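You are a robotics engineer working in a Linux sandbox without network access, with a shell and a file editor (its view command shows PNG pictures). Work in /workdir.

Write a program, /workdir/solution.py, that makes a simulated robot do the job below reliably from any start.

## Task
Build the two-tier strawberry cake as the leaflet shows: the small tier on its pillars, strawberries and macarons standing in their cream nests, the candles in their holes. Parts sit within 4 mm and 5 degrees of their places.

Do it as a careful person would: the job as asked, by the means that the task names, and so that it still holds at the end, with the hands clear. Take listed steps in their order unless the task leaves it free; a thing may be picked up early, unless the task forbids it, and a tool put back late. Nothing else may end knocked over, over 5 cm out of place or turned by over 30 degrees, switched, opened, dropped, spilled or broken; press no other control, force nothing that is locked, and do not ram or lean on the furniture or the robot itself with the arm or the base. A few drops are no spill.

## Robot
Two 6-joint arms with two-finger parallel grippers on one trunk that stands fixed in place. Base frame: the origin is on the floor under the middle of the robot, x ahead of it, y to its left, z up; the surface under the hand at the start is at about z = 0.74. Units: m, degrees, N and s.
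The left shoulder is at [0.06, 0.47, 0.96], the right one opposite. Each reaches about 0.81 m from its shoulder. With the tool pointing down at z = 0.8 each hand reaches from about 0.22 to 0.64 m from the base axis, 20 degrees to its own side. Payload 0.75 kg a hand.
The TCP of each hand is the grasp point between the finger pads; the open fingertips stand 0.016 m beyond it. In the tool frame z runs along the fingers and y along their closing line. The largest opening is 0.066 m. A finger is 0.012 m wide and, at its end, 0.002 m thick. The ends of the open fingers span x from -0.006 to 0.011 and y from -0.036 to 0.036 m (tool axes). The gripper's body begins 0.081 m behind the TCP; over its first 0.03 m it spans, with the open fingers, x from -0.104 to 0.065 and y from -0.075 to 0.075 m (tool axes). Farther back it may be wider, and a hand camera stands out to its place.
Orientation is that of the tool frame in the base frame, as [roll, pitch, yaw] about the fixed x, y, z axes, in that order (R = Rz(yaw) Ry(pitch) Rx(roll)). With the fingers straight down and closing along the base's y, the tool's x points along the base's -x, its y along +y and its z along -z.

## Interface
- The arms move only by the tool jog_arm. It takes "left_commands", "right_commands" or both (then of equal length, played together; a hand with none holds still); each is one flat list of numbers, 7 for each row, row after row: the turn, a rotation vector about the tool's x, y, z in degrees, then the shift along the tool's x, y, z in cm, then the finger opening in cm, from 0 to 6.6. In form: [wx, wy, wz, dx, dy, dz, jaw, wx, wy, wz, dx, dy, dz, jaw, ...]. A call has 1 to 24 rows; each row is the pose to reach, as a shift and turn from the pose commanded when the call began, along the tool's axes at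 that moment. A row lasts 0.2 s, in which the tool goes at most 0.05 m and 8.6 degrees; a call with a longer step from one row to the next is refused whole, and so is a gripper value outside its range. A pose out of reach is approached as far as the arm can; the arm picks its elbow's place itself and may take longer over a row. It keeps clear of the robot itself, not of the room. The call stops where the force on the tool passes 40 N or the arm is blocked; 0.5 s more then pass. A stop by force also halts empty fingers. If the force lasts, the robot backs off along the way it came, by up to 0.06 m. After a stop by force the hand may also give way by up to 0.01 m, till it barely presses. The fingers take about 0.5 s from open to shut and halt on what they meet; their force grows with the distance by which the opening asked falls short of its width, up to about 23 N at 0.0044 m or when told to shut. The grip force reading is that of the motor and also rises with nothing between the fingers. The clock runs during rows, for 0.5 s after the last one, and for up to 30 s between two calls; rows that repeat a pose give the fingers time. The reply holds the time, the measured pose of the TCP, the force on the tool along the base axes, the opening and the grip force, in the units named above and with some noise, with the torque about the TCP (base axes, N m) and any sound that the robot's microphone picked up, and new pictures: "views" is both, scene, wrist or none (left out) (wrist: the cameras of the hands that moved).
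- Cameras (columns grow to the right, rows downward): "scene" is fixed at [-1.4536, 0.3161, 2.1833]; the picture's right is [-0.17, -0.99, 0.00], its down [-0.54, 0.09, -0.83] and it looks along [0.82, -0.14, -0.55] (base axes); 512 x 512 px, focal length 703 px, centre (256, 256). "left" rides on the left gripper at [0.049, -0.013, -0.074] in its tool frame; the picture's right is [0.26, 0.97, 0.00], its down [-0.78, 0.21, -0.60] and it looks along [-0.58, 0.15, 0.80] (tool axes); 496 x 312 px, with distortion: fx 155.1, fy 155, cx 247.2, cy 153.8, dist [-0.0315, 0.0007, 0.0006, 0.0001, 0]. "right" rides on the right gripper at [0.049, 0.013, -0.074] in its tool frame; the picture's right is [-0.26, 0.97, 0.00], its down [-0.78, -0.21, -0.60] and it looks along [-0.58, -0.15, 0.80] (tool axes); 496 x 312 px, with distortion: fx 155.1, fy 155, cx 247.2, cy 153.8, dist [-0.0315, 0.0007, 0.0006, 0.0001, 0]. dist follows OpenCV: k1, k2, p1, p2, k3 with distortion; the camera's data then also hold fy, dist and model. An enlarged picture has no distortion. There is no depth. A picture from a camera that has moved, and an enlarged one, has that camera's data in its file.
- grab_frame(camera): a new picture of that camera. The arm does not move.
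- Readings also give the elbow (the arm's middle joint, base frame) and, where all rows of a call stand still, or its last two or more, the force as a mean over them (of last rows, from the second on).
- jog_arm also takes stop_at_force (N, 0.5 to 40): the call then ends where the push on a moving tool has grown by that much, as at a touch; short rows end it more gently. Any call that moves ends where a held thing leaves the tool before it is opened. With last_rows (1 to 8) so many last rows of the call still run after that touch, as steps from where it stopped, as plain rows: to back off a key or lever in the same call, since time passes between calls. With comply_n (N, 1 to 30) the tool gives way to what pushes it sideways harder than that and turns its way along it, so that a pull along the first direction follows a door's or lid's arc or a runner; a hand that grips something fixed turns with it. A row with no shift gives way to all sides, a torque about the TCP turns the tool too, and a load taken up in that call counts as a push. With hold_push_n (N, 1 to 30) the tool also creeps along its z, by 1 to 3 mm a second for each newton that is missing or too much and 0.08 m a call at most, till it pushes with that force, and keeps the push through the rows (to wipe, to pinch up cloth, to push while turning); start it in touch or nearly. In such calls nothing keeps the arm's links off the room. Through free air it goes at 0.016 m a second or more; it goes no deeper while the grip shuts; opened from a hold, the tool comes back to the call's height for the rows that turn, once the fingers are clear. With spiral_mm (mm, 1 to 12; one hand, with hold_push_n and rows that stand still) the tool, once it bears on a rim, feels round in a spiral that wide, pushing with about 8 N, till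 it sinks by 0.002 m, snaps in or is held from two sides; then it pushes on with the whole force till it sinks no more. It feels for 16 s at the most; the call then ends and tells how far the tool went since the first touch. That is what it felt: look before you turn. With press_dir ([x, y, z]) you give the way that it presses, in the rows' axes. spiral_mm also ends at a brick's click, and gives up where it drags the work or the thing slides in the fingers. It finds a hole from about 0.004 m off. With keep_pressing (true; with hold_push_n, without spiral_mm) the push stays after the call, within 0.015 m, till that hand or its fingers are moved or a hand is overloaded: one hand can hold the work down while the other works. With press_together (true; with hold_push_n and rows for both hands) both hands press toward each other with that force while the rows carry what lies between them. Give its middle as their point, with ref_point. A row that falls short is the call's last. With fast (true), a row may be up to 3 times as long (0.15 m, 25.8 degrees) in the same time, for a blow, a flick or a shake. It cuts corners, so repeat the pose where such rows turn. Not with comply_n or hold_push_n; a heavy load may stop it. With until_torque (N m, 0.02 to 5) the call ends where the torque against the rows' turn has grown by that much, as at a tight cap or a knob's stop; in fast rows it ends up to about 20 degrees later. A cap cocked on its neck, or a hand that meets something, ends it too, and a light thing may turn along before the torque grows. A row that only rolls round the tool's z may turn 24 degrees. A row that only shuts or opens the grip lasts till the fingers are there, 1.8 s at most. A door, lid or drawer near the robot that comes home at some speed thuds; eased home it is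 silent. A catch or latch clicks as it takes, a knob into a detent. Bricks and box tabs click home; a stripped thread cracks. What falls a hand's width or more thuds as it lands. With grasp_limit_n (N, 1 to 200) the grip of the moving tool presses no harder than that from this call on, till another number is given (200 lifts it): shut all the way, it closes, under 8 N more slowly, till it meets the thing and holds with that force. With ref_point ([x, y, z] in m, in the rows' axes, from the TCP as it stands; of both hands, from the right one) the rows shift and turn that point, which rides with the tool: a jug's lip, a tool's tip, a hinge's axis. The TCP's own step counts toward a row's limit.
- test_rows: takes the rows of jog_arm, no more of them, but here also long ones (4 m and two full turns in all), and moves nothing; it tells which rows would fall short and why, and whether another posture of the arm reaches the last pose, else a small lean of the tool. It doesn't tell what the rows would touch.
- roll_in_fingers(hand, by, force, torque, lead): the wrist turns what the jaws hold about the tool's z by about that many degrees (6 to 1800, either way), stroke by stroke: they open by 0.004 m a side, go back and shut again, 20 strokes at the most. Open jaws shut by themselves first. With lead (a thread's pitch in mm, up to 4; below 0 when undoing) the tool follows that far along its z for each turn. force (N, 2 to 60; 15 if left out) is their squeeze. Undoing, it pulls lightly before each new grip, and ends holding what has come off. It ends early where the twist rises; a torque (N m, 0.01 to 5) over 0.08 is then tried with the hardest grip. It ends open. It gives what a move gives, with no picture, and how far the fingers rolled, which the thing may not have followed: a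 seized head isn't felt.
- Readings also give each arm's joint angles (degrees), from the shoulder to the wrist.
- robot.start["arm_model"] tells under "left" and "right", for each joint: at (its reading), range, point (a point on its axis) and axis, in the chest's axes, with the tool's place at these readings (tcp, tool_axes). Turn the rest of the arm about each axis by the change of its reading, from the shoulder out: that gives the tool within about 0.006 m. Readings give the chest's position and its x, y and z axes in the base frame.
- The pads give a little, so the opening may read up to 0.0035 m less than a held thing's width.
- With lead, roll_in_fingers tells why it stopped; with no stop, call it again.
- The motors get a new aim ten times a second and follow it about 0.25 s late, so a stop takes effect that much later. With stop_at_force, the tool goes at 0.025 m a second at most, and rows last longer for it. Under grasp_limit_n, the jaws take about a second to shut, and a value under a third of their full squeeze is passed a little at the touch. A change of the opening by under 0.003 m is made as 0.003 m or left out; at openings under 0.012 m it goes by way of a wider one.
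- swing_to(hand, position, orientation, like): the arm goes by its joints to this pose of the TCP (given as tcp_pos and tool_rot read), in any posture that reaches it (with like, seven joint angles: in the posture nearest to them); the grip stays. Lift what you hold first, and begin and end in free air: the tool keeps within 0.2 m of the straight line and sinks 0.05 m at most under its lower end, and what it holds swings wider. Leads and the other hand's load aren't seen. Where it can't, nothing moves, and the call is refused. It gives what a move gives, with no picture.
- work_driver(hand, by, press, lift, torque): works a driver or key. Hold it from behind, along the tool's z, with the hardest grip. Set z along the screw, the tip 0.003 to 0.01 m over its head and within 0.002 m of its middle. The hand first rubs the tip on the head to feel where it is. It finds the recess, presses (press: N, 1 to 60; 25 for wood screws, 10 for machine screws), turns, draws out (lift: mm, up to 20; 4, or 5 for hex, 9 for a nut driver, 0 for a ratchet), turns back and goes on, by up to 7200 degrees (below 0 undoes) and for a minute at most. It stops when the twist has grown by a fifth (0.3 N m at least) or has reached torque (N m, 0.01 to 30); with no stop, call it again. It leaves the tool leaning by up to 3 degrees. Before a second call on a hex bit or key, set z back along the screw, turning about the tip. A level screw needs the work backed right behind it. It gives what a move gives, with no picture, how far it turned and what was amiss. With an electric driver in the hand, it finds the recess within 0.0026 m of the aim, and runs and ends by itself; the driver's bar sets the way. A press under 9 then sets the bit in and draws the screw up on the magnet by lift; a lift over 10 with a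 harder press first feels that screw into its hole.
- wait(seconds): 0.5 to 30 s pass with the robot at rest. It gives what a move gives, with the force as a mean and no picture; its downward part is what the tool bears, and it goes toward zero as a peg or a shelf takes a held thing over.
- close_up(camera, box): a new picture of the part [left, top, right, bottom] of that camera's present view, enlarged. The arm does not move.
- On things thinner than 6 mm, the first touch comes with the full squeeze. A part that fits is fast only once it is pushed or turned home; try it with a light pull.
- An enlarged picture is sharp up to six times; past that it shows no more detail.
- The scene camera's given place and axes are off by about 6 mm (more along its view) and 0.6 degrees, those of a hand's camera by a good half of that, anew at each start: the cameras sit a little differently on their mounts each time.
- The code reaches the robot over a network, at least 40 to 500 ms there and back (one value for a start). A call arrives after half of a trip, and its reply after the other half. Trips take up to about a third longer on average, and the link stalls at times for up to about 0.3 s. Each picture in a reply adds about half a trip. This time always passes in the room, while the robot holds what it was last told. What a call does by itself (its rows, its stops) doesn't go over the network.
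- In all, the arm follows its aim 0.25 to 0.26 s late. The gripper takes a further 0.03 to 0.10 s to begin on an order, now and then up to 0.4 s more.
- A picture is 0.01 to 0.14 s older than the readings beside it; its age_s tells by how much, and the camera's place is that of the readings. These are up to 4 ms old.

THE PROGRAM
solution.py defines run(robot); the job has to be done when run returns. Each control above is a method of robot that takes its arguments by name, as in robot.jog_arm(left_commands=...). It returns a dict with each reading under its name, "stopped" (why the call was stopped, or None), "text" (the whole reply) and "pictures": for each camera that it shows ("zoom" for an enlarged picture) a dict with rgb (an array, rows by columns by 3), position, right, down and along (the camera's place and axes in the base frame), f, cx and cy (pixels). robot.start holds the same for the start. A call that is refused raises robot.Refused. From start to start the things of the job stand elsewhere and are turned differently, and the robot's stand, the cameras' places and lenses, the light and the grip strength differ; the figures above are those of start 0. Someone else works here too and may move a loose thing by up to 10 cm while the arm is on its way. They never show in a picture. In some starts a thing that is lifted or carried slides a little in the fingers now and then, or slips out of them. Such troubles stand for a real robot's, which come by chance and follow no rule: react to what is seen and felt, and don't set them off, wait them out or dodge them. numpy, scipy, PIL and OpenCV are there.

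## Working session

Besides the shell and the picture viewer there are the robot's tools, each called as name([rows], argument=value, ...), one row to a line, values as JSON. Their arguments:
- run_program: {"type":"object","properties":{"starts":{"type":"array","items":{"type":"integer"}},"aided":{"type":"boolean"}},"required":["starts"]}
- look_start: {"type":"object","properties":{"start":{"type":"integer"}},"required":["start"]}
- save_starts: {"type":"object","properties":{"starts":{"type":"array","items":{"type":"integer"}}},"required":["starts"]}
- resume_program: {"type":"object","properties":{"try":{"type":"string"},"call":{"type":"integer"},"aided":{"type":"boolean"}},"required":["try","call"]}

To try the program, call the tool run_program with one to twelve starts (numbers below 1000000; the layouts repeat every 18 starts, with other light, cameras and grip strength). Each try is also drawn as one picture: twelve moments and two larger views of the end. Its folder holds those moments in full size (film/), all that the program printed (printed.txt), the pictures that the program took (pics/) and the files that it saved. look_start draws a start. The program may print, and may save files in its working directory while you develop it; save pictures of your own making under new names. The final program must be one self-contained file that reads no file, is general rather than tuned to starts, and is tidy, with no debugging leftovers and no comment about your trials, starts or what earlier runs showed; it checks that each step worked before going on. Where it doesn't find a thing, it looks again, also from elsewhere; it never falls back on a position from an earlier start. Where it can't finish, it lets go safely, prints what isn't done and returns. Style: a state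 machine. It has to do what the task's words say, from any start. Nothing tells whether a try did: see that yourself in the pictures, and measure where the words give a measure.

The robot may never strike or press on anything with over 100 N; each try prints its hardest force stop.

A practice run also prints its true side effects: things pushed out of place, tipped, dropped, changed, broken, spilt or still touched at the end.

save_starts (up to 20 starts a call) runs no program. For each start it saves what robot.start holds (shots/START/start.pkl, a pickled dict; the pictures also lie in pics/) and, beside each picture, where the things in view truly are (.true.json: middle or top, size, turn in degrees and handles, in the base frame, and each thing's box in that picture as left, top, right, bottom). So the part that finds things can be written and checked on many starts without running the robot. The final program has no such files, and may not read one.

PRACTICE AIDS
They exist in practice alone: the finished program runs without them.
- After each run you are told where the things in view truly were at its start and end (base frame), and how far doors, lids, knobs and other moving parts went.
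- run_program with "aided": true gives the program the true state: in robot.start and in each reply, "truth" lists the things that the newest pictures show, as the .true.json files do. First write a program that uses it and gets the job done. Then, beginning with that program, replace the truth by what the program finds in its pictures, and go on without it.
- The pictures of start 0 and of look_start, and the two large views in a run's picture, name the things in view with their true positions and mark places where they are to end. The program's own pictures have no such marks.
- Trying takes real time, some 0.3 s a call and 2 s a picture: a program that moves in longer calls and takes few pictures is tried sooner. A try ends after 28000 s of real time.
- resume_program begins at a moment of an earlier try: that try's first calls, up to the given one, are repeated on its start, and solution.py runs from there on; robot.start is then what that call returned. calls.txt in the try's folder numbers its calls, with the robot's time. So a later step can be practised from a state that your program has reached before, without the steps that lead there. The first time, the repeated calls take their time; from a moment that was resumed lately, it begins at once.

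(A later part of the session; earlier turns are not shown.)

View /workdir/dev/m.png

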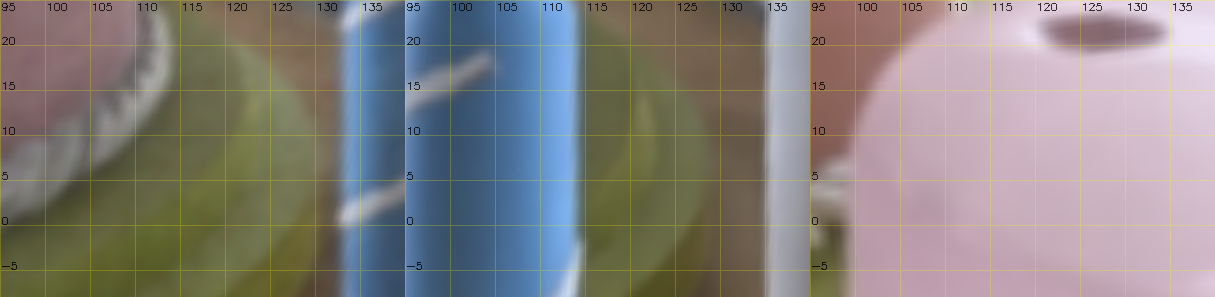

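```bash
cd /workdir; ls; wc -l src/*.py dev/*.py; cat dev/build.sh dev/p.sh; cat src/10_geometry.py src/20_arm.py
```

```text
dev
pics
runs
shots
solution.py
src
start0
   109 src/10_geometry.py
   232 src/20_arm.py
   168 src/30_vision.py
   187 src/40_shapes.py
   127 src/50_calibration.py
   156 src/55_world.py
   138 src/60_search.py
   145 src/70_planning.py
   134 dev/base.py
    31 dev/devtools.py
    22 dev/e1.py
    14 dev/e2.py
    49 dev/fing.py
    86 dev/fit.py
    21 dev/fit2.py
    30 dev/fit3.py
    31 dev/fit4.py
    21 dev/fric.py
    33 dev/id.py
    11 dev/id2.py
    16 dev/kin0.py
  1276 dev/lib.py
    16 dev/mk.py
    15 dev/mont.py
    42 dev/off.py
    13 dev/sum.py
    11 dev/sum2.py
    13 dev/t.py
    29 dev/t2.py
    23 dev/t3.py
    34 dev/t4.py
  3233 total
#!/bin/bash
# usage: dev/build.sh [experiment.py]  -> solution.py
cd /workdir; python3 - "$@" <<'P'
import glob,sys
parts=[open(f).read().strip('\n') for f in sorted(glob.glob('src/*.py'))]
lib='\n\n\n'.join(parts)+'\n'
open('dev/lib.py','w').write(lib)
if len(sys.argv)>1: lib+='\n\n'+open('dev/devtools.py').read()+'\n\n'+open(sys.argv[1]).read()
open('solution.py','w').write(lib); compile(lib,'solution.py','exec')
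P
#!/bin/bash
d=$(ls -d /workdir/runs/*_start$1 /workdir/runs/*_start$1_* 2>/dev/null | sort | tail -1); [ -z "$1" ] && d=$(ls -d /workdir/runs/* | tail -1); echo $d; cat $d/dbg.txt | sed 's/  */ /g'
import cv2
import numpy as np
from scipy import ndimage
from scipy.optimize import least_squares
from scipy.spatial.transform import Rotation

X, Y, Z = np.eye(3)
MM = 0.001


class Trouble(Exception):
    """A step did not work; the state machine decides how to go on."""


# ---------------------------------------------------------------------------
# Poses (4 x 4 matrices; metres and degrees; most helpers work on stacks)
# ---------------------------------------------------------------------------

def norm(v):
    return np.linalg.norm(v, axis=-1)


def unit(v):
    return v / np.maximum(norm(v), 1e-12)[..., None]


def pose(rotation=np.eye(3), position=np.zeros(3)):
    rotation, position = np.asarray(rotation, float), np.asarray(position, float)
    T = np.zeros(np.broadcast_shapes(rotation.shape[:-2], position.shape[:-1]) + (4, 4))
    T[..., :3, :3], T[..., :3, 3], T[..., 3, 3] = rotation, position, 1
    return T


def shift(position):
    return pose(position=position)


def turn(axis, degrees):
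    """Turn about the x, y or z axis (axis = 0, 1, 2)."""
    angle = np.radians(degrees)
    i, j = (axis + 1) % 3, (axis + 2) % 3
    T = np.zeros(np.shape(angle) + (4, 4))
    T[..., axis, axis] = T[..., 3, 3] = 1
    T[..., i, i] = T[..., j, j] = np.cos(angle)
    T[..., j, i], T[..., i, j] = np.sin(angle), -np.sin(angle)
    return T


def invert(T):
    back = np.swapaxes(T[..., :3, :3], -1, -2)
    return pose(back, -(back @ T[..., :3, 3:])[..., 0])


def apply(T, points):
    """Points [n, 3] carried by each of the poses T: [..., n, 3]."""
    return np.asarray(points, float) @ np.swapaxes(T[..., :3, :3], -1, -2) + T[..., None, :3, 3]


def place_of(T):
    return T[..., :3, 3]


def axis_of(T):
    return T[..., :3, 2]


def nudge(x):
    """Pose from a shift in mm and a rotation vector in degrees."""
    x = np.asarray(x, float)
    return pose(Rotation.from_rotvec(x[..., 3:], degrees=True).as_matrix(), x[..., :3] * MM)


def as_nudge(T):
    turned = Rotation.from_matrix(T[..., :3, :3]).as_rotvec(degrees=True)
    return np.concatenate([place_of(T) / MM, turned], -1)


def blend(A, B, t):
    """Poses on the straight way from A to B."""
    return A @ nudge(np.multiply.outer(t, as_nudge(invert(A) @ B)))


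def frame_along(axis, position=np.zeros(3)):
    """A frame whose z is the axis and whose y is level."""
    axis = unit(np.asarray(axis, float))
    side = np.cross(Z, axis)
    side = unit(np.where(norm(side)[..., None] < 1e-6, Y, side))
    return pose(np.stack([np.cross(side, axis), side, axis], -1), position)


def angle_between(a, b):
    return np.degrees(np.arccos(np.clip(np.sum(unit(a) * unit(b), -1), -1, 1)))


def heading(v):
    return np.degrees(np.arctan2(v[..., 1], v[..., 0]))


def circle(count, start=0.0):
    angle = np.radians(start) + np.arange(count) * 2 * np.pi / count
    return np.stack([np.cos(angle), np.sin(angle), 0 * angle], -1)


def combinations(*choices):
    return [c.ravel() for c in np.meshgrid(*choices, indexing='ij')]


def ease(t):
    return t * t * (3 - 2 * t)
# ---------------------------------------------------------------------------
# The arms: kinematics, and motion that makes up for sag and joint friction
# ---------------------------------------------------------------------------

UPPER_ARM = np.array([0.0595, 0, 0.3])
FOREARM = 0.3
WRIST_TO_TCP = 0.1998
JOINT_LOW = np.array([-120, -70, 25, -165, 9, -167.0])
JOINT_HIGH = np.array([120, 66, 160, 165, 120, 167.0])
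PARK = np.array([0, -35, 110, 0, 85, 0.0])
OPEN = 0.066
SAG = np.array([0, 0.18, 0.22, 1.1, 0.6, 0])             # degrees per N m of weight
FRICTION = np.array([0.28, 0.66, 0.3, 0.1, 0.1, 0.1])   # half the dead band, degrees
RUN_UP = np.array([0.6, 1.1, 0.6, 0.4, 0.6, 0.4])       # a detour long enough to free every joint


class Arm:
    """One arm. Poses and joints are true ones: the readings plus calibrated offsets."""

    def __init__(self, robot, name):
        self.robot, self.name = robot, name
        self.side = 1 if name == 'left' else -1
        self.shoulder = np.array([0.06, 0.47 * self.side, 0.96])
        self.offsets = np.zeros(6)
        self.load = (0.0, np.zeros(3))          # mass and its place in the tool frame
        self.held = self.grip = None            # the thing in the fingers and its pose in the tool frame
        self.take(robot.start)
        self.stated_mount = invert(self.read_pose) @ camera_pose(robot.start['pictures'][name])
        self.mount = self.stated_mount
        self.lens = robot.start['pictures'][name]
        self.white = np.full(3, 190.0)          # how this camera sees white
        self.jaw = self.width
        self.bias = np.zeros(6)                 # what the model of the sag misses
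        self.forget_aim()

    # Kinematics

    def links(self, q):
        """The frames of the six joints and of the tool."""
        q, s = np.asarray(q, float), self.side
        steps = [shift(self.shoulder) @ turn(2, -s * q[..., 0]), turn(1, q[..., 1]),
                 shift(UPPER_ARM) @ turn(1, q[..., 2]), shift(FOREARM * Z) @ turn(2, -s * q[..., 3]),
                 turn(1, q[..., 4]), turn(2, -s * q[..., 5]), shift(WRIST_TO_TCP * Z)]
        frames = steps[:1]
        for step in steps[1:]:
            frames.append(frames[-1] @ step)
        return frames

    def forward(self, q):
        return self.links(q)[-1]

    def solve(self, T):
        """Joint angles for tool poses; nan where the arm is too short."""
        s, upper = self.side, norm(UPPER_ARM)
        wrist = place_of(T) - WRIST_TO_TCP * axis_of(T) - self.shoulder
        cosine = (norm(wrist) ** 2 - upper ** 2 - FOREARM ** 2) / (2 * upper * FOREARM)
        bend = np.arccos(np.where(np.abs(cosine) <= 1, cosine, np.nan))
        kink = np.arctan2(UPPER_ARM[0], UPPER_ARM[2])
        lean = (np.arctan2(norm(wrist[..., :2]), wrist[..., 2]) - kink
                - np.arctan2(FOREARM * np.sin(bend), upper + FOREARM * np.cos(bend)))
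        M = invert(turn(2, heading(wrist)) @ turn(1, np.degrees(lean + bend + kink))) @ T
        return np.degrees(np.stack([
            -s * np.arctan2(wrist[..., 1], wrist[..., 0]), lean, bend + kink,
            -s * np.arctan2(M[..., 1, 2], M[..., 0, 2]), np.arccos(np.clip(M[..., 2, 2], -1, 1)),
            -s * np.arctan2(M[..., 2, 1], -M[..., 2, 0])], -1))

    def within_limits(self, q, slack=0.0):
        read = q - self.offsets
        return np.all((read > JOINT_LOW - slack) & (read < JOINT_HIGH + slack), -1)

    def weight_torques(self, q):
        frames = self.links(q)
        masses = [(1, 0.8, 0.65 * UPPER_ARM), (2, 0.32, 0.105 * Z), (3, 0.41, -0.06 * Z), (4, 0.12, 0.045 * Z),
                  (5, 0.55, [-0.01, 0, 0.11]), (6, *self.load)]
        torques = np.zeros(np.shape(q))
        for j in range(1, 6):
            axis = frames[j][..., :3, 1] if j in (1, 2, 4) else -self.side * axis_of(frames[j])
            for link, mass, at in masses:
                if link >= j:
                    lever = place_of(frames[link] @ shift(at)) - place_of(frames[j])
                    torques[..., j] += np.sum(np.cross(lever, -9.81 * mass * Z) * axis, -1)
        return torques

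    @property
    def q(self):
        return self.read_q + self.offsets

    @property
    def tool(self):
        return self.forward(self.q)

    # Talking to the robot

    def take(self, reply):
        """Keep a reply's readings. The joint angles come rounded; the tool's place refines them."""
        turned = Rotation.from_euler('xyz', reply[self.name + '_tool_rot'], degrees=True)
        self.read_pose = pose(turned.as_matrix(), reply[self.name + '_tcp_pos'])
        self.width = reply[self.name + '_gripper_width']
        self.force = np.array(reply[self.name + '_ft_force'])
        self.read_q = np.delete(np.array(reply[self.name + '_joint angles'], float), 2)
        self.refine(self.read_pose, turn_weight=1)

    def refine(self, tool, turn_weight):
        weights = np.repeat([1.0, turn_weight], 3)
        here = invert(self.forward(self.read_q))
        slopes = as_nudge(here @ self.forward(self.read_q + 0.01 * np.eye(6))).T / 0.01 * weights[:, None]
        miss = as_nudge(here @ tool) * weights
        self.read_q = self.read_q + np.linalg.solve(slopes.T @ slopes + np.eye(6), slopes.T @ miss)

    def lead(self, read_q):
        """How far the aims must lead the joints to hold them there without the help of friction."""
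        return self.bias - SAG * self.weight_torques(read_q)

    def forget_aim(self):
        """The robot has set its own aim (at the start or at a stop): take it to be where the arm is."""
        self.aim = self.read_q + self.lead(self.read_q)
        self.aim_known = False

    def renew_aim(self):
        """In free air: give the robot an absolute aim, since rows only count from the last one."""
        aim = self.read_q + self.lead(self.read_q)
        T = self.forward(aim)
        angles = Rotation.from_matrix(T[:3, :3]).as_euler('xyz', degrees=True)
        try:
            self.take(self.robot.swing_to(hand=self.name, position=place_of(T).tolist(),
                                          orientation=angles.tolist(), like=np.insert(aim, 2, 0).tolist()))
        except self.robot.Refused:
            return
        self.aim, self.aim_known = aim, True

    def send(self, aims, **options):
        """Play joint aims as rows; raises Trouble where the robot ends the call early."""
        aims = list(aims)
        while aims:
            rows, begin = [], self.forward(self.aim)
            while aims and len(rows) < 24:
                step = as_nudge(invert(self.forward(self.aim)) @ self.forward(aims[0]))
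                size = max(norm(step[:3]) / 47, norm(step[3:]) / 8.2) / (3 if options.get('fast') else 1)
                self.aim = aims.pop(0) if size <= 1 else self.aim + (aims[0] - self.aim) / np.ceil(size + 0.1)
                row = as_nudge(invert(begin) @ self.forward(self.aim))
                rows.append([*row[3:], *row[:3] / 10, float(np.clip(self.jaw * 100, 0, 6.6))])
            try:
                reply = self.robot.jog_arm(**{self.name + '_commands': np.ravel(rows).tolist()}, **options)
            except self.robot.Refused as refusal:
                self.forget_aim()
                raise Trouble(f'the {self.name} arm refused a move: {refusal}')
            self.take(reply)
            if reply['stopped'] or 'out of reach' in reply['text']:
                self.forget_aim()
                raise Trouble(f"the {self.name} arm stopped: {reply['stopped'] or 'out of reach'}")

    def follow(self, path, learn=0.25, **options):
        """Move through true joint angles, one set for each row, beginning at the present ones.

        A joint's aim leads it by the friction band while it moves; the last miss refines the model.
        """
        path = np.asarray(path) - self.offsets
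        speed = np.diff(path, axis=0)
        direction = np.clip(30 * speed / np.maximum(np.abs(speed).max(0), 1e-9), -1, 1)
        moves = np.abs(speed).sum(0) > 0.12
        direction = np.vstack([direction[:1] / 2, direction, direction[-1:]]) * moves
        path = np.vstack([path, path[-1]])
        self.send(path + self.lead(path) + FRICTION * direction, **options)
        self.bias += learn * (np.abs(direction[-1]) > 0.3) * np.clip(path[-1] - self.read_q, -0.8, 0.8)

    def swing(self, goal):
        """Move straight in joint space."""
        way = self.forward(np.linspace(self.q, goal, 21))
        steps = as_nudge(invert(way[:-1]) @ way[1:])
        rows = max(norm(steps[:, :3]).max() * 20 / 45, norm(steps[:, 3:]).max() * 20 / 11,
                   np.abs(goal - self.q).max() / 11)
        self.follow(self.q + np.outer(ease(np.linspace(0, 1, int(rows) + 5)), goal - self.q), learn=0.1, fast=True)

    def glide(self, goal, speed=0.04, **options):
        """Move the tool along a straight line, with a soft start and end."""
        step = as_nudge(invert(self.tool) @ goal)
        rows = max(norm(step[:3]) * MM / speed / 0.2, norm(step[3:]) / 3, np.sqrt(3 * norm(step[:3])))
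        path = self.solve(blend(self.tool, goal, ease(np.linspace(0, 1, int(rows) + 3))))
        if not self.within_limits(path, slack=3.5).all() or np.abs(np.diff(path, axis=0)).max() > 25:
            raise Trouble(f'the {self.name} arm cannot follow that line')
        self.follow(path, **options)

    def miss(self, goal, point=np.zeros(3)):
        return (apply(goal, [point]) - apply(self.tool, [point]))[0]

    def settle(self, goal, onward=-Z, point=np.zeros(3), within=0.7 * MM):
        """Come to a pose again and again, every joint the way it will go on, till a point of the tool is in line."""
        q = self.solve(goal)
        run_up = np.where(self.solve(shift(10 * MM * onward) @ goal) > q, -RUN_UP, RUN_UP)
        for learn in (0.8, 0.6, 0.5, 0.4, 0.3, 0.3):
            if norm(np.cross(self.miss(goal, point), onward)) < within:
                return
            self.follow(np.vstack([np.linspace(self.q, q + run_up, 4),
                                   q + np.outer(np.linspace(1, 0, 9)[1:] ** 1.6, run_up)]), learn=learn)
            within += 0.05 * MM

    def advance(self, step):
        """Shift the aim and nothing else; returns how far the tool fell short of that step."""
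        before = self.tool
        shares = ease(np.linspace(0, 1, int(np.sqrt(3 * norm(step) / MM)) + 2))
        path = self.solve(shift(np.outer(np.append(shares[1:], 1), step)) @ before) - self.q
        if not self.within_limits(path + self.q, slack=4).all():
            raise Trouble(f'the {self.name} arm is at the end of its reach')
        sag = self.lead(self.read_q + path) - self.lead(self.read_q)
        self.send(self.aim + path + sag)
        return norm(step) - (place_of(self.tool) - place_of(before)) @ unit(step)

    def set_jaw(self, opening, force=None):
        self.jaw = opening
        self.send([self.aim] * 3, **({} if force is None else {'grasp_limit_n': force}))

    def look(self, box=(0, 0, 496, 312)):
        """An enlarged picture, with the true pose of the camera."""
        picture = self.robot.close_up(camera=self.name, box=[int(b) for b in box])['pictures']['zoom']
        self.refine(camera_pose(picture) @ invert(self.stated_mount), turn_weight=10)
        return View(picture, self)

    def look_at(self, target, radius):
        """A picture that just holds a ball of that radius."""
        camera, lens = self.tool @ self.mount, self.lens
        seen = apply(invert(camera) @ frame_along(target - place_of(camera), target), radius * circle(12))
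        flat = seen[:, :2] / np.maximum(seen[:, 2:], 0.02)
        flat /= 1 - lens.get('dist', [0])[0] * np.sum(flat ** 2, 1, keepdims=True)
        pixels, frame = flat * lens['f'] + [lens['cx'], lens['cy']], np.array(lens['rgb'].shape[1::-1])
        size = frame * np.clip((np.ptp(pixels, axis=0) / frame).max(), 1 / 6, 1)
        corner = np.clip((pixels.min(0) + pixels.max(0) - size) / 2, 0, frame - size)
        return self.look([*corner, *(corner + size)])


def camera_pose(picture):
    u, _, v = np.linalg.svd(np.stack([picture['right'], picture['down'], picture['along']], 1))
    return pose(u @ v, picture['position'])
```

```bash
cd /workdir; cat src/30_vision.py src/40_shapes.py
```

```text
# ---------------------------------------------------------------------------
# Pictures, colours, and fitting known shapes to the edges in pictures
# ---------------------------------------------------------------------------

def ramp(x, low, high):
    return np.clip((x - low) / (high - low), 0, 1)


class Tones:
    """Colours (1 = the white of the cream) and how much they look like each material, from 0 to 1."""

    def __init__(self, rgb):
        total = rgb.sum(-1) + 0.05
        self.red, self.blue = (rgb[..., 0] - rgb[..., 1]) / total, (rgb[..., 2] - rgb[..., 1]) / total
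        self.light = total / 3

    def icing(self):
        return ramp(self.red + self.blue, 0, 0.13) * ramp(self.red, 0.32, 0.2) * ramp(self.light, 0.2, 0.4)

    def cream(self):
        return ramp(self.red + self.blue, 0.13, 0) * ramp(self.light, 0.2, 0.4)

    def hole(self):
        return ramp(self.light, 1.1, 0.2)

    def board(self):
        return ramp(self.red + self.blue, -0.03, -0.25)

    def berry(self):
        return ramp(self.red + self.blue / 2, 0.13, 0.42) * ramp(self.light, 0.04, 0.12)

    def macaron(self):
        return ramp(-self.red - self.blue / 3, -0.01, 0.09) * ramp(self.blue, -0.3, -0.22) * ramp(self.light, 0.1, 0.25)

    def white(self):
        return ramp(np.hypot(self.red, self.blue), 0.09, 0.02) * ramp(self.light, 0.3, 0.55)

    def wood(self):
        return (ramp(np.abs(self.red + 0.8 * self.blue), 0.05, 0.02) * ramp(np.abs(self.blue + 0.085), 0.07, 0.045)
                * ramp(self.light, 0.17, 0.27))

    def candle(self):
        return ramp(self.blue - self.red, 0.03, 0.17) * ramp(self.light, 0.3, 0.5)


class View:
    """A picture without distortion, the true pose of its camera, and the part that nothing hides."""

    def __init__(self, picture, arm):
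        self.arm, self.read_q = arm, arm.read_q
        self.camera = arm.tool @ arm.mount
        self.f, self.centre = picture['f'], np.array([picture['cx'], picture['cy']])
        self.rgb = cv2.GaussianBlur(picture['rgb'].astype(np.float32), (0, 0), 0.7) / arm.white.astype(np.float32)
        self.clear = np.zeros(self.rgb.shape[:2], np.uint8)
        self.clear[2:-2, 2:-2] = 1
        for finger in finger_points(arm.width):
            self.hide(apply(arm.tool, finger), 2 + 0.012 * self.f)

    def project(self, points, camera=None):
        """Pixels of points [..., 3], and their depths."""
        camera = self.camera if camera is None else camera
        seen = (points - place_of(camera)) @ camera[:3, :3]
        depth = seen[..., 2]
        return self.centre + self.f * seen[..., :2] / np.maximum(depth, 1e-4)[..., None], depth

    def cover(self, points, margin=2):
        """The pixels that the hull of some points covers."""
        mask = np.zeros_like(self.clear)
        pixels, depth = self.project(points)
        if np.sum(depth > 0.004) > 2:
            hull = cv2.convexHull(np.clip(pixels[depth > 0.004], -2e4, 2e4).astype(np.int32))
            cv2.fillConvexPoly(mask, hull, 1)
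            cv2.polylines(mask, [hull], True, 1, int(2 * margin) + 1)
        return mask > 0

    def hide(self, points, margin=2):
        self.clear[self.cover(points, margin)] = 0

    def sample(self, image, pixels):
        flat = np.clip(np.nan_to_num(pixels.reshape(-1, 2)) - 0.5, -9, 9999).astype(np.float32)
        grid = np.pad(flat, ((0, -len(flat) % 512 + 512), (0, 0))).reshape(-1, 512, 2)
        values = cv2.remap(image, grid, None, cv2.INTER_LINEAR).reshape((-1,) + image.shape[2:])
        return values[:len(flat)].reshape(pixels.shape[:-1] + image.shape[2:])

    def read(self, material, points):
        """How much the points look like a material, and which of them are in plain view."""
        return self.read_image(material(Tones(self.rgb)), points)

    def read_image(self, image, points):
        pixels, depth = self.project(points)
        return self.sample(np.float32(image), pixels), (self.sample(self.clear, pixels) > 0) & (depth > 0.02)

    def shows(self, points):
        return self.read_image(self.clear, points)[1]


def vote(views, material, points, least=2):
    """How much the points look like a material, as a mean over the views that show them."""
    total, count = np.zeros((2,) + points.shape[:-1], np.float32)
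    for view in views:
        likeness, shown = view.read(material, points)
        total += likeness * shown
        count += shown
    return total / np.maximum(count, least)


def edge_equations(view, shape, T, reach, floor):
    """Seek a shape's outline within reach of where the pose T puts it.

    Returns, for each edge found, its offset in mm and how a nudge of the pose changes that offset,
    and the number of outline points in plain view.
    """
    camera = invert(T) @ view.camera
    points, normals, kinds = shape.outline(place_of(camera))
    pixels, depth = view.project(points, camera)
    shown = (depth > 0.02) & (view.sample(view.clear, pixels) > 0) & (apply(T, points)[:, 2] > floor)
    points, normals, kinds, pixels, depth = (a[shown] for a in (points, normals, kinds, pixels, depth))
    if len(points) < 6:
        return np.zeros(0), np.zeros((0, 6)), len(points)
    slant = (normals @ camera[:3, :3])[:, :2]
    gain = view.f * MM / depth / norm(slant)                    # pixels for a mm along the normal
    span = int(np.clip(reach * np.median(gain), 2, 70))
    steps = np.arange(-span - 3, span + 3.01, 0.5)
    line = pixels[:, None] + steps[:, None] * unit(slant)[:, None]
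    tones = Tones(view.sample(view.rgb, line))
    profile = np.choose(kinds[:, None], [material(tones) for material in shape.materials])
    drop = ndimage.correlate1d(profile, np.array([1, 2, 3, 3, 2, 0, -2, -3, -3, -2, -1]) / 11)
    drop *= ndimage.minimum_filter1d(view.sample(view.clear, line), 7)
    peaks = (drop == ndimage.maximum_filter1d(drop, 3)) * drop * (np.abs(steps) <= span) * (1 - 0.4 * np.abs(steps) / span)
    best = np.clip(np.argmax(peaks, 1), 1, len(steps) - 2)
    before, peak, after = (drop[np.arange(len(best)), best + k] for k in (-1, 0, 1))
    found = (peak > 0.2) & (peaks.max(1) > 0)
    offsets = (steps[best] + 0.25 * (before - after) / np.minimum(before - 2 * peak + after, -1e-6)) / gain
    slopes = np.hstack([normals, np.cross(points, normals) / MM * np.pi / 180])
    return offsets[found], slopes[found], len(points)


class Fit:
    """The pose of a shape that best explains the edges in some views.

    freedom: how far (mm, degrees, along the shape's own axes) the pose may be from the guess.
    Each view may be off by a little by itself, as the calibration is not perfect.
    """

    def __init__(self, shape, guess, views, freedom, reach=5.0, floor=0.0, slop=(0.6, 0.2)):
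        stiffness = np.concatenate([np.asarray(freedom, float)] + [np.repeat(slop, 3)] * len(views)) ** -2.0
        x = np.zeros(len(stiffness))
        self.pose, self.shown, self.matched = guess, np.zeros(len(views)), np.zeros(len(views))
        for reach in np.geomspace(reach, min(reach, 0.9), 6):
            edges = [edge_equations(view, shape, self.pose @ nudge(x[6 * k + 6:6 * k + 12]), reach, floor)
                     for k, view in enumerate(views)]
            step = np.zeros(len(x))
            for _ in range(4):
                H, g = np.diag(stiffness), -stiffness * x
                for k, (offsets, slopes, self.shown[k]) in enumerate(edges):
                    J = np.zeros((len(slopes), len(x)))
                    J[:, :6] = J[:, 6 * k + 6:6 * k + 12] = slopes
                    left = offsets - J @ step
                    noise = 0.12 + 0.3 * norm(place_of(views[k].camera) - place_of(guess)) / views[k].f / MM
                    weights = min(1, 30 / max(len(left), 1)) / (noise ** 2 * (1 + (left / (noise + reach / 5)) ** 2))
                    H, g = H + J.T * weights @ J, g + J.T * weights @ offsets
                    self.matched[k] = np.sum(np.abs(left) < 2.5 * noise)
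                step = np.linalg.solve(H, g)
            x += step
            self.pose = self.pose @ nudge(step[:6])
        self.covariance = np.linalg.inv(H)[:6, :6]
        self.doubt = np.sqrt(np.diag(self.covariance))
        self.support = self.matched.sum() / max(self.shown.sum(), 10)
# ---------------------------------------------------------------------------
# The shapes of the hand and of the cake's parts (written in mm)
# ---------------------------------------------------------------------------

TABLE = 0.74
CAKE_HEIGHT, CAKE_RADIUS, BOARD_RADIUS = 0.074, 0.1089, 0.13
NEST_HEIGHT, BOARD_HEIGHT = 0.007, 0.008
HOLES = turn(2, 45 + 90 * np.arange(4)) @ shift(0.04293 * X)
ROUND_NESTS = turn(2, 45 + 90 * np.arange(4)) @ shift(0.085 * X)
SQUARE_NESTS = turn(2, 90 * np.arange(4)) @ shift(0.088 * X)
CANDLE_HOLES = turn(2, 90 + 72 * np.arange(5)) @ shift(0.042 * X)
FINGER = np.array([  # z, x from, x to, y from, y to (from the gripping face)
    [16, -1, 9, 0, 2], [-2, -8, 12, 0, 10], [-20, -15, 16, 3, 18.5], [-35, -22, 23, 3, 23], [-50, -30, 30, 3, 23],
    [-72, -22, 22, 0, 23]]) * MM


def finger_points(opening, count=23):
    """Points along the four long edges of each finger, in the tool frame."""
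    z = np.linspace(FINGER[-1, 0], FINGER[0, 0], count)
    x0, x1, y0, y1 = (np.interp(z, FINGER[::-1, 0], FINGER[::-1, k]) for k in range(1, 5))
    edges = np.vstack([np.stack([x, y + opening / 2, z], 1) for x in (x0, x1) for y in (y0, y1)])
    return edges, edges * [1, -1, 1]


def tube_outline(centres, tangents, radius, eye):
    normals = unit(np.cross(tangents, centres - eye))
    return np.vstack([centres + radius * normals, centres - radius * normals]), np.vstack([normals, -normals])


def rim_outline(centre, radius, count, eye, far_side=False):
    outward = circle(count, 3)
    points = centre + radius * outward
    normals = unit(np.cross(np.cross(Z, outward), points - eye))
    normals *= np.sign(np.sum(normals * outward, 1))[:, None]
    keep = (np.sum((eye - points) * outward, 1) < -0.005) | (not far_side)
    return points[keep], normals[keep]


def round_nest_outline(centre, eye):
    return tube_outline(centre + 3.5 * MM * Z + 17.96 * MM * circle(24), np.cross(Z, circle(24)), 3.33 * MM, eye)


def join_outlines(*groups):
    pieces = [(*piece, np.full(len(piece[0]), kind)) for kind, group in enumerate(groups) for piece in group]
    return [np.concatenate(column) for column in zip(*pieces)]


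class Solid:
    """A body turned about z, made of convex pieces. Each is a list of (radius, z) from its foot up."""
    cell, border = 0.5 * MM, 0.04

    def __init__(self, *pieces, materials=()):
        self.pieces, self.materials = [np.array(piece) * MM for piece in pieces], materials
        profile = np.vstack(self.pieces)
        self.radius, self.foot, self.top = profile[:, 0].max(), profile[:, 1].min(), profile[:, 1].max()
        self.middle = (self.foot + self.top) / 2 * Z
        self.size = np.hypot(self.radius, (self.top - self.foot) / 2)
        self.corner = np.array([0, self.foot - self.border])
        r, z = np.meshgrid(np.arange(0, self.radius + self.border, self.cell),
                           np.arange(self.corner[1], self.top + self.border, self.cell), indexing='ij')
        inside = r <= self.radius_at(z)
        self.field = (ndimage.distance_transform_edt(~inside) - ndimage.distance_transform_edt(inside)) * self.cell
        self.rings = [np.vstack([r * circle(48) + z * Z for r, z in piece]) for piece in self.pieces]
        levels = np.linspace(self.foot, self.top, int((self.top - self.foot) / 0.007) + 2)
        self.skin = np.vstack([self.radius_at(z) * circle(8) + z * Z for z in levels])

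    def radius_at(self, z):
        return np.max([np.interp(z, piece[:, 1], piece[:, 0], -1, -1) for piece in self.pieces], 0)

    def distance(self, points):
        cells = (np.stack([norm(points[..., :2]), points[..., 2]], -1) - self.corner) / self.cell
        near = np.clip(np.round(cells), 0, np.array(self.field.shape) - 1).astype(int)
        return self.field[near[..., 0], near[..., 1]] + np.maximum(norm(cells - near) - 1, 0) * self.cell

    def outline(self, eye):
        """Points of the silhouette, the normals of the planes that touch it there, and their materials."""
        gaze = frame_along(self.middle - eye)[:3, :3]
        hulls = []
        for rings in self.rings[:len(self.materials)]:
            seen = (rings - eye) @ gaze
            corners = rings[cv2.convexHull(np.float32(seen[:, :2] / seen[:, 2:]), returnPoints=False)[:, 0]]
            corners = np.vstack([corners, corners[0]])
            hulls.append((corners, unit(np.cross(corners[1:] - eye, corners[:-1] - eye))))
        groups = []
        for corners, normals in hulls:
            along = np.append(0, np.cumsum(norm(np.diff(unit(corners - eye), axis=0)))) * norm(self.middle - eye)
            index = np.interp(np.arange(0, along[-1], 1.5 * MM), along, np.arange(len(corners)))
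            first = index.astype(int)
            points = corners[first] + (index - first)[:, None] * (corners[first + 1] - corners[first])
            free = np.all([((points - eye) @ sides.T).max(1) > -0.05 * MM for _, sides in hulls], 0)
            groups.append([(points[free], normals[first][free])])
        return join_outlines(*groups)


class Block:
    def __init__(self, low, high):
        self.middle, self.half = np.add(low, high) / 2 * MM, np.subtract(high, low) / 2 * MM
        self.size = norm(self.half)
        self.skin = self.middle + self.half * np.stack(combinations(*[(-1, 1)] * 3), 1)

    def distance(self, points):
        beyond = np.abs(points - self.middle) - self.half
        return norm(np.maximum(beyond, 0)) + np.minimum(beyond.max(-1), 0)

    def spheres(self, radius):
        """Centres and radii of spheres that stand in for the block."""
        spans = np.maximum(self.half - 0.85 * radius * MM, 0)
        lines = [np.linspace(-span, span, int(np.ceil(2 * span / (1.3 * radius * MM))) + 1) for span in spans]
        return np.column_stack([self.middle + np.stack(combinations(*lines), 1), np.full(np.prod(
            [len(line) for line in lines]), radius * MM)])


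class LargeTier(Solid):
    """Its origin is the middle of its top; x points at a square nest."""
    name = 'large tier'

    def __init__(self):
        super().__init__([(130, -74), (130, -66)], [(117, -66), (117, -58)], [(110, -58), (110, 0)],
                         [(106, 0), (106, 7)], materials=(Tones.cream, Tones.hole, Tones.icing))

    def outline(self, eye):
        cream = [round_nest_outline(centre, eye) for centre in place_of(ROUND_NESTS)]
        spread = np.linspace(-0.65, 0.65, 6)[:, None]
        for nest in SQUARE_NESTS:
            for out, along in ((13.27 * X, 15.06 * Y), (15.06 * Y, 13.27 * X)):
                for sign in (1, -1):
                    centres = apply(nest, (sign * out + spread * along + 3.5 * Z) * MM)
                    cream.append(tube_outline(centres, nest[:3, :3] @ along, 3.2 * MM, eye))
        holes = [rim_outline(centre - 1.3 * MM * Z, 7.31 * MM, 24, eye) for centre in place_of(HOLES)]
        return join_outlines(cream, holes, [rim_outline(-0.5 * MM * Z, CAKE_RADIUS, 120, eye, far_side=True)])


class SmallTier(Solid):
    """Its origin is the middle of its top; x points at a handle and y at a candle's hole."""
    name = 'small tier'
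    handles = [Block((78.5, -14, -51), (84, 14, -24)), Block((-84, -14, -51), (-78.5, 14, -24)),
               Block((-84, -14, -51), (84, 14, -48))]

    def __init__(self):
        super().__init__([(54.5, -42), (54.5, 0)], [(67, -51), (67, -48)], [(61, -48), (61, -42)], [(55, -61), (55, -51)],
                         [(21.5, 0), (21.5, 7)], materials=(Tones.icing, Tones.cream, Tones.hole))
        self.size = 0.09
        self.skin = np.vstack([self.skin] + [handle.skin for handle in self.handles])

    def distance(self, points):
        return np.min([super().distance(points)] + [handle.distance(points) for handle in self.handles], 0)

    def outline(self, eye):
        holes = [rim_outline(centre - 1.6 * MM * Z, 3.0 * MM, 12, eye) for centre in place_of(CANDLE_HOLES)]
        return join_outlines([rim_outline(-0.5 * MM * Z, 54 * MM, 70, eye, far_side=True)],
                             [round_nest_outline(np.zeros(3), eye)], holes)


class Part(Solid):
    """A small part. At the start it may stand in a rack: home is then its origin's height and its axis' tilt."""

    def __init__(self, name, pieces, materials, count, home, rack=None, flips=False):
        super().__init__(*pieces, materials=materials)
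        self.name, self.count, self.home, self.tilt = name, count, TABLE + home[0] * MM, home[1]
        self.flips = flips                      # it is the same either way up
        self.rack = rack and Solid([(rack[0], 0), (rack[0], rack[1])])


LARGE_TIER, SMALL_TIER = LargeTier(), SmallTier()
STRAWBERRY = Part('strawberry', [[(11.4, 0), (14.2, 4), (15.4, 8), (15.7, 12), (15.1, 16), (13.9, 20), (12.3, 24),
                                  (10.3, 28), (7.6, 32), (5, 35), (1.5, 37.3)]], [Tones.berry], 5, home=(0, 0))
PILLAR = Part('pillar', [[(7, 0), (7, 104)]], [Tones.white], 4, home=(6, 0), rack=(36, 24), flips=True)
MACARON = Part('macaron', [[(3, -10), (10, -9.5), (16, -8.2), (17.7, -6), (18, -4.4), (18, 4.4), (17.7, 6), (16, 8.2),
                            (10, 9.5), (3, 10)]], [Tones.macaron], 4, home=(24, 90), rack=(38, 12), flips=True)
CANDLE = Part('candle', [[(3.8, 9), (3.8, 58), (1, 63)], [(7, 0), (7, 9)], [(2.5, -16), (2.5, 0)]],
              [Tones.candle, Tones.white], 5, home=(24, 0), rack=(32, 24))
ROBOT_BODY = [Block((-400, -620, 0), (175, 620, 835)), Block((-100, 380, 800), (170, 560, 1020)),
              Block((-100, -560, 800), (170, -380, 1020))]
HAND = np.vstack([Block((-25, -75, -97), (25, 75, -72)).spheres(15), Block((25, -22, -105), (65, 22, -72)).spheres(16),
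                  Block((-108, -25, -135), (20, 25, -95)).spheres(24), Block((-28, -28, -225), (28, 28, -130)).spheres(34)])


def finger_spheres():
    rows = []
    for z in np.array([15, 12, 9, 5, 0, -6, -13, -21, -30, -41, -53, -64]) * MM:
        x0, x1, y0, y1 = (np.interp(z, FINGER[::-1, 0], FINGER[::-1, k]) for k in range(1, 5))
        radius = (y1 - y0) / 2
        rows += [(x, side * (y0 + radius), z, radius) for x in np.linspace(x0 + radius, x1 - radius, 3) for side in (1, -1)]
    return np.array(rows)


FINGERS = finger_spheres()
```

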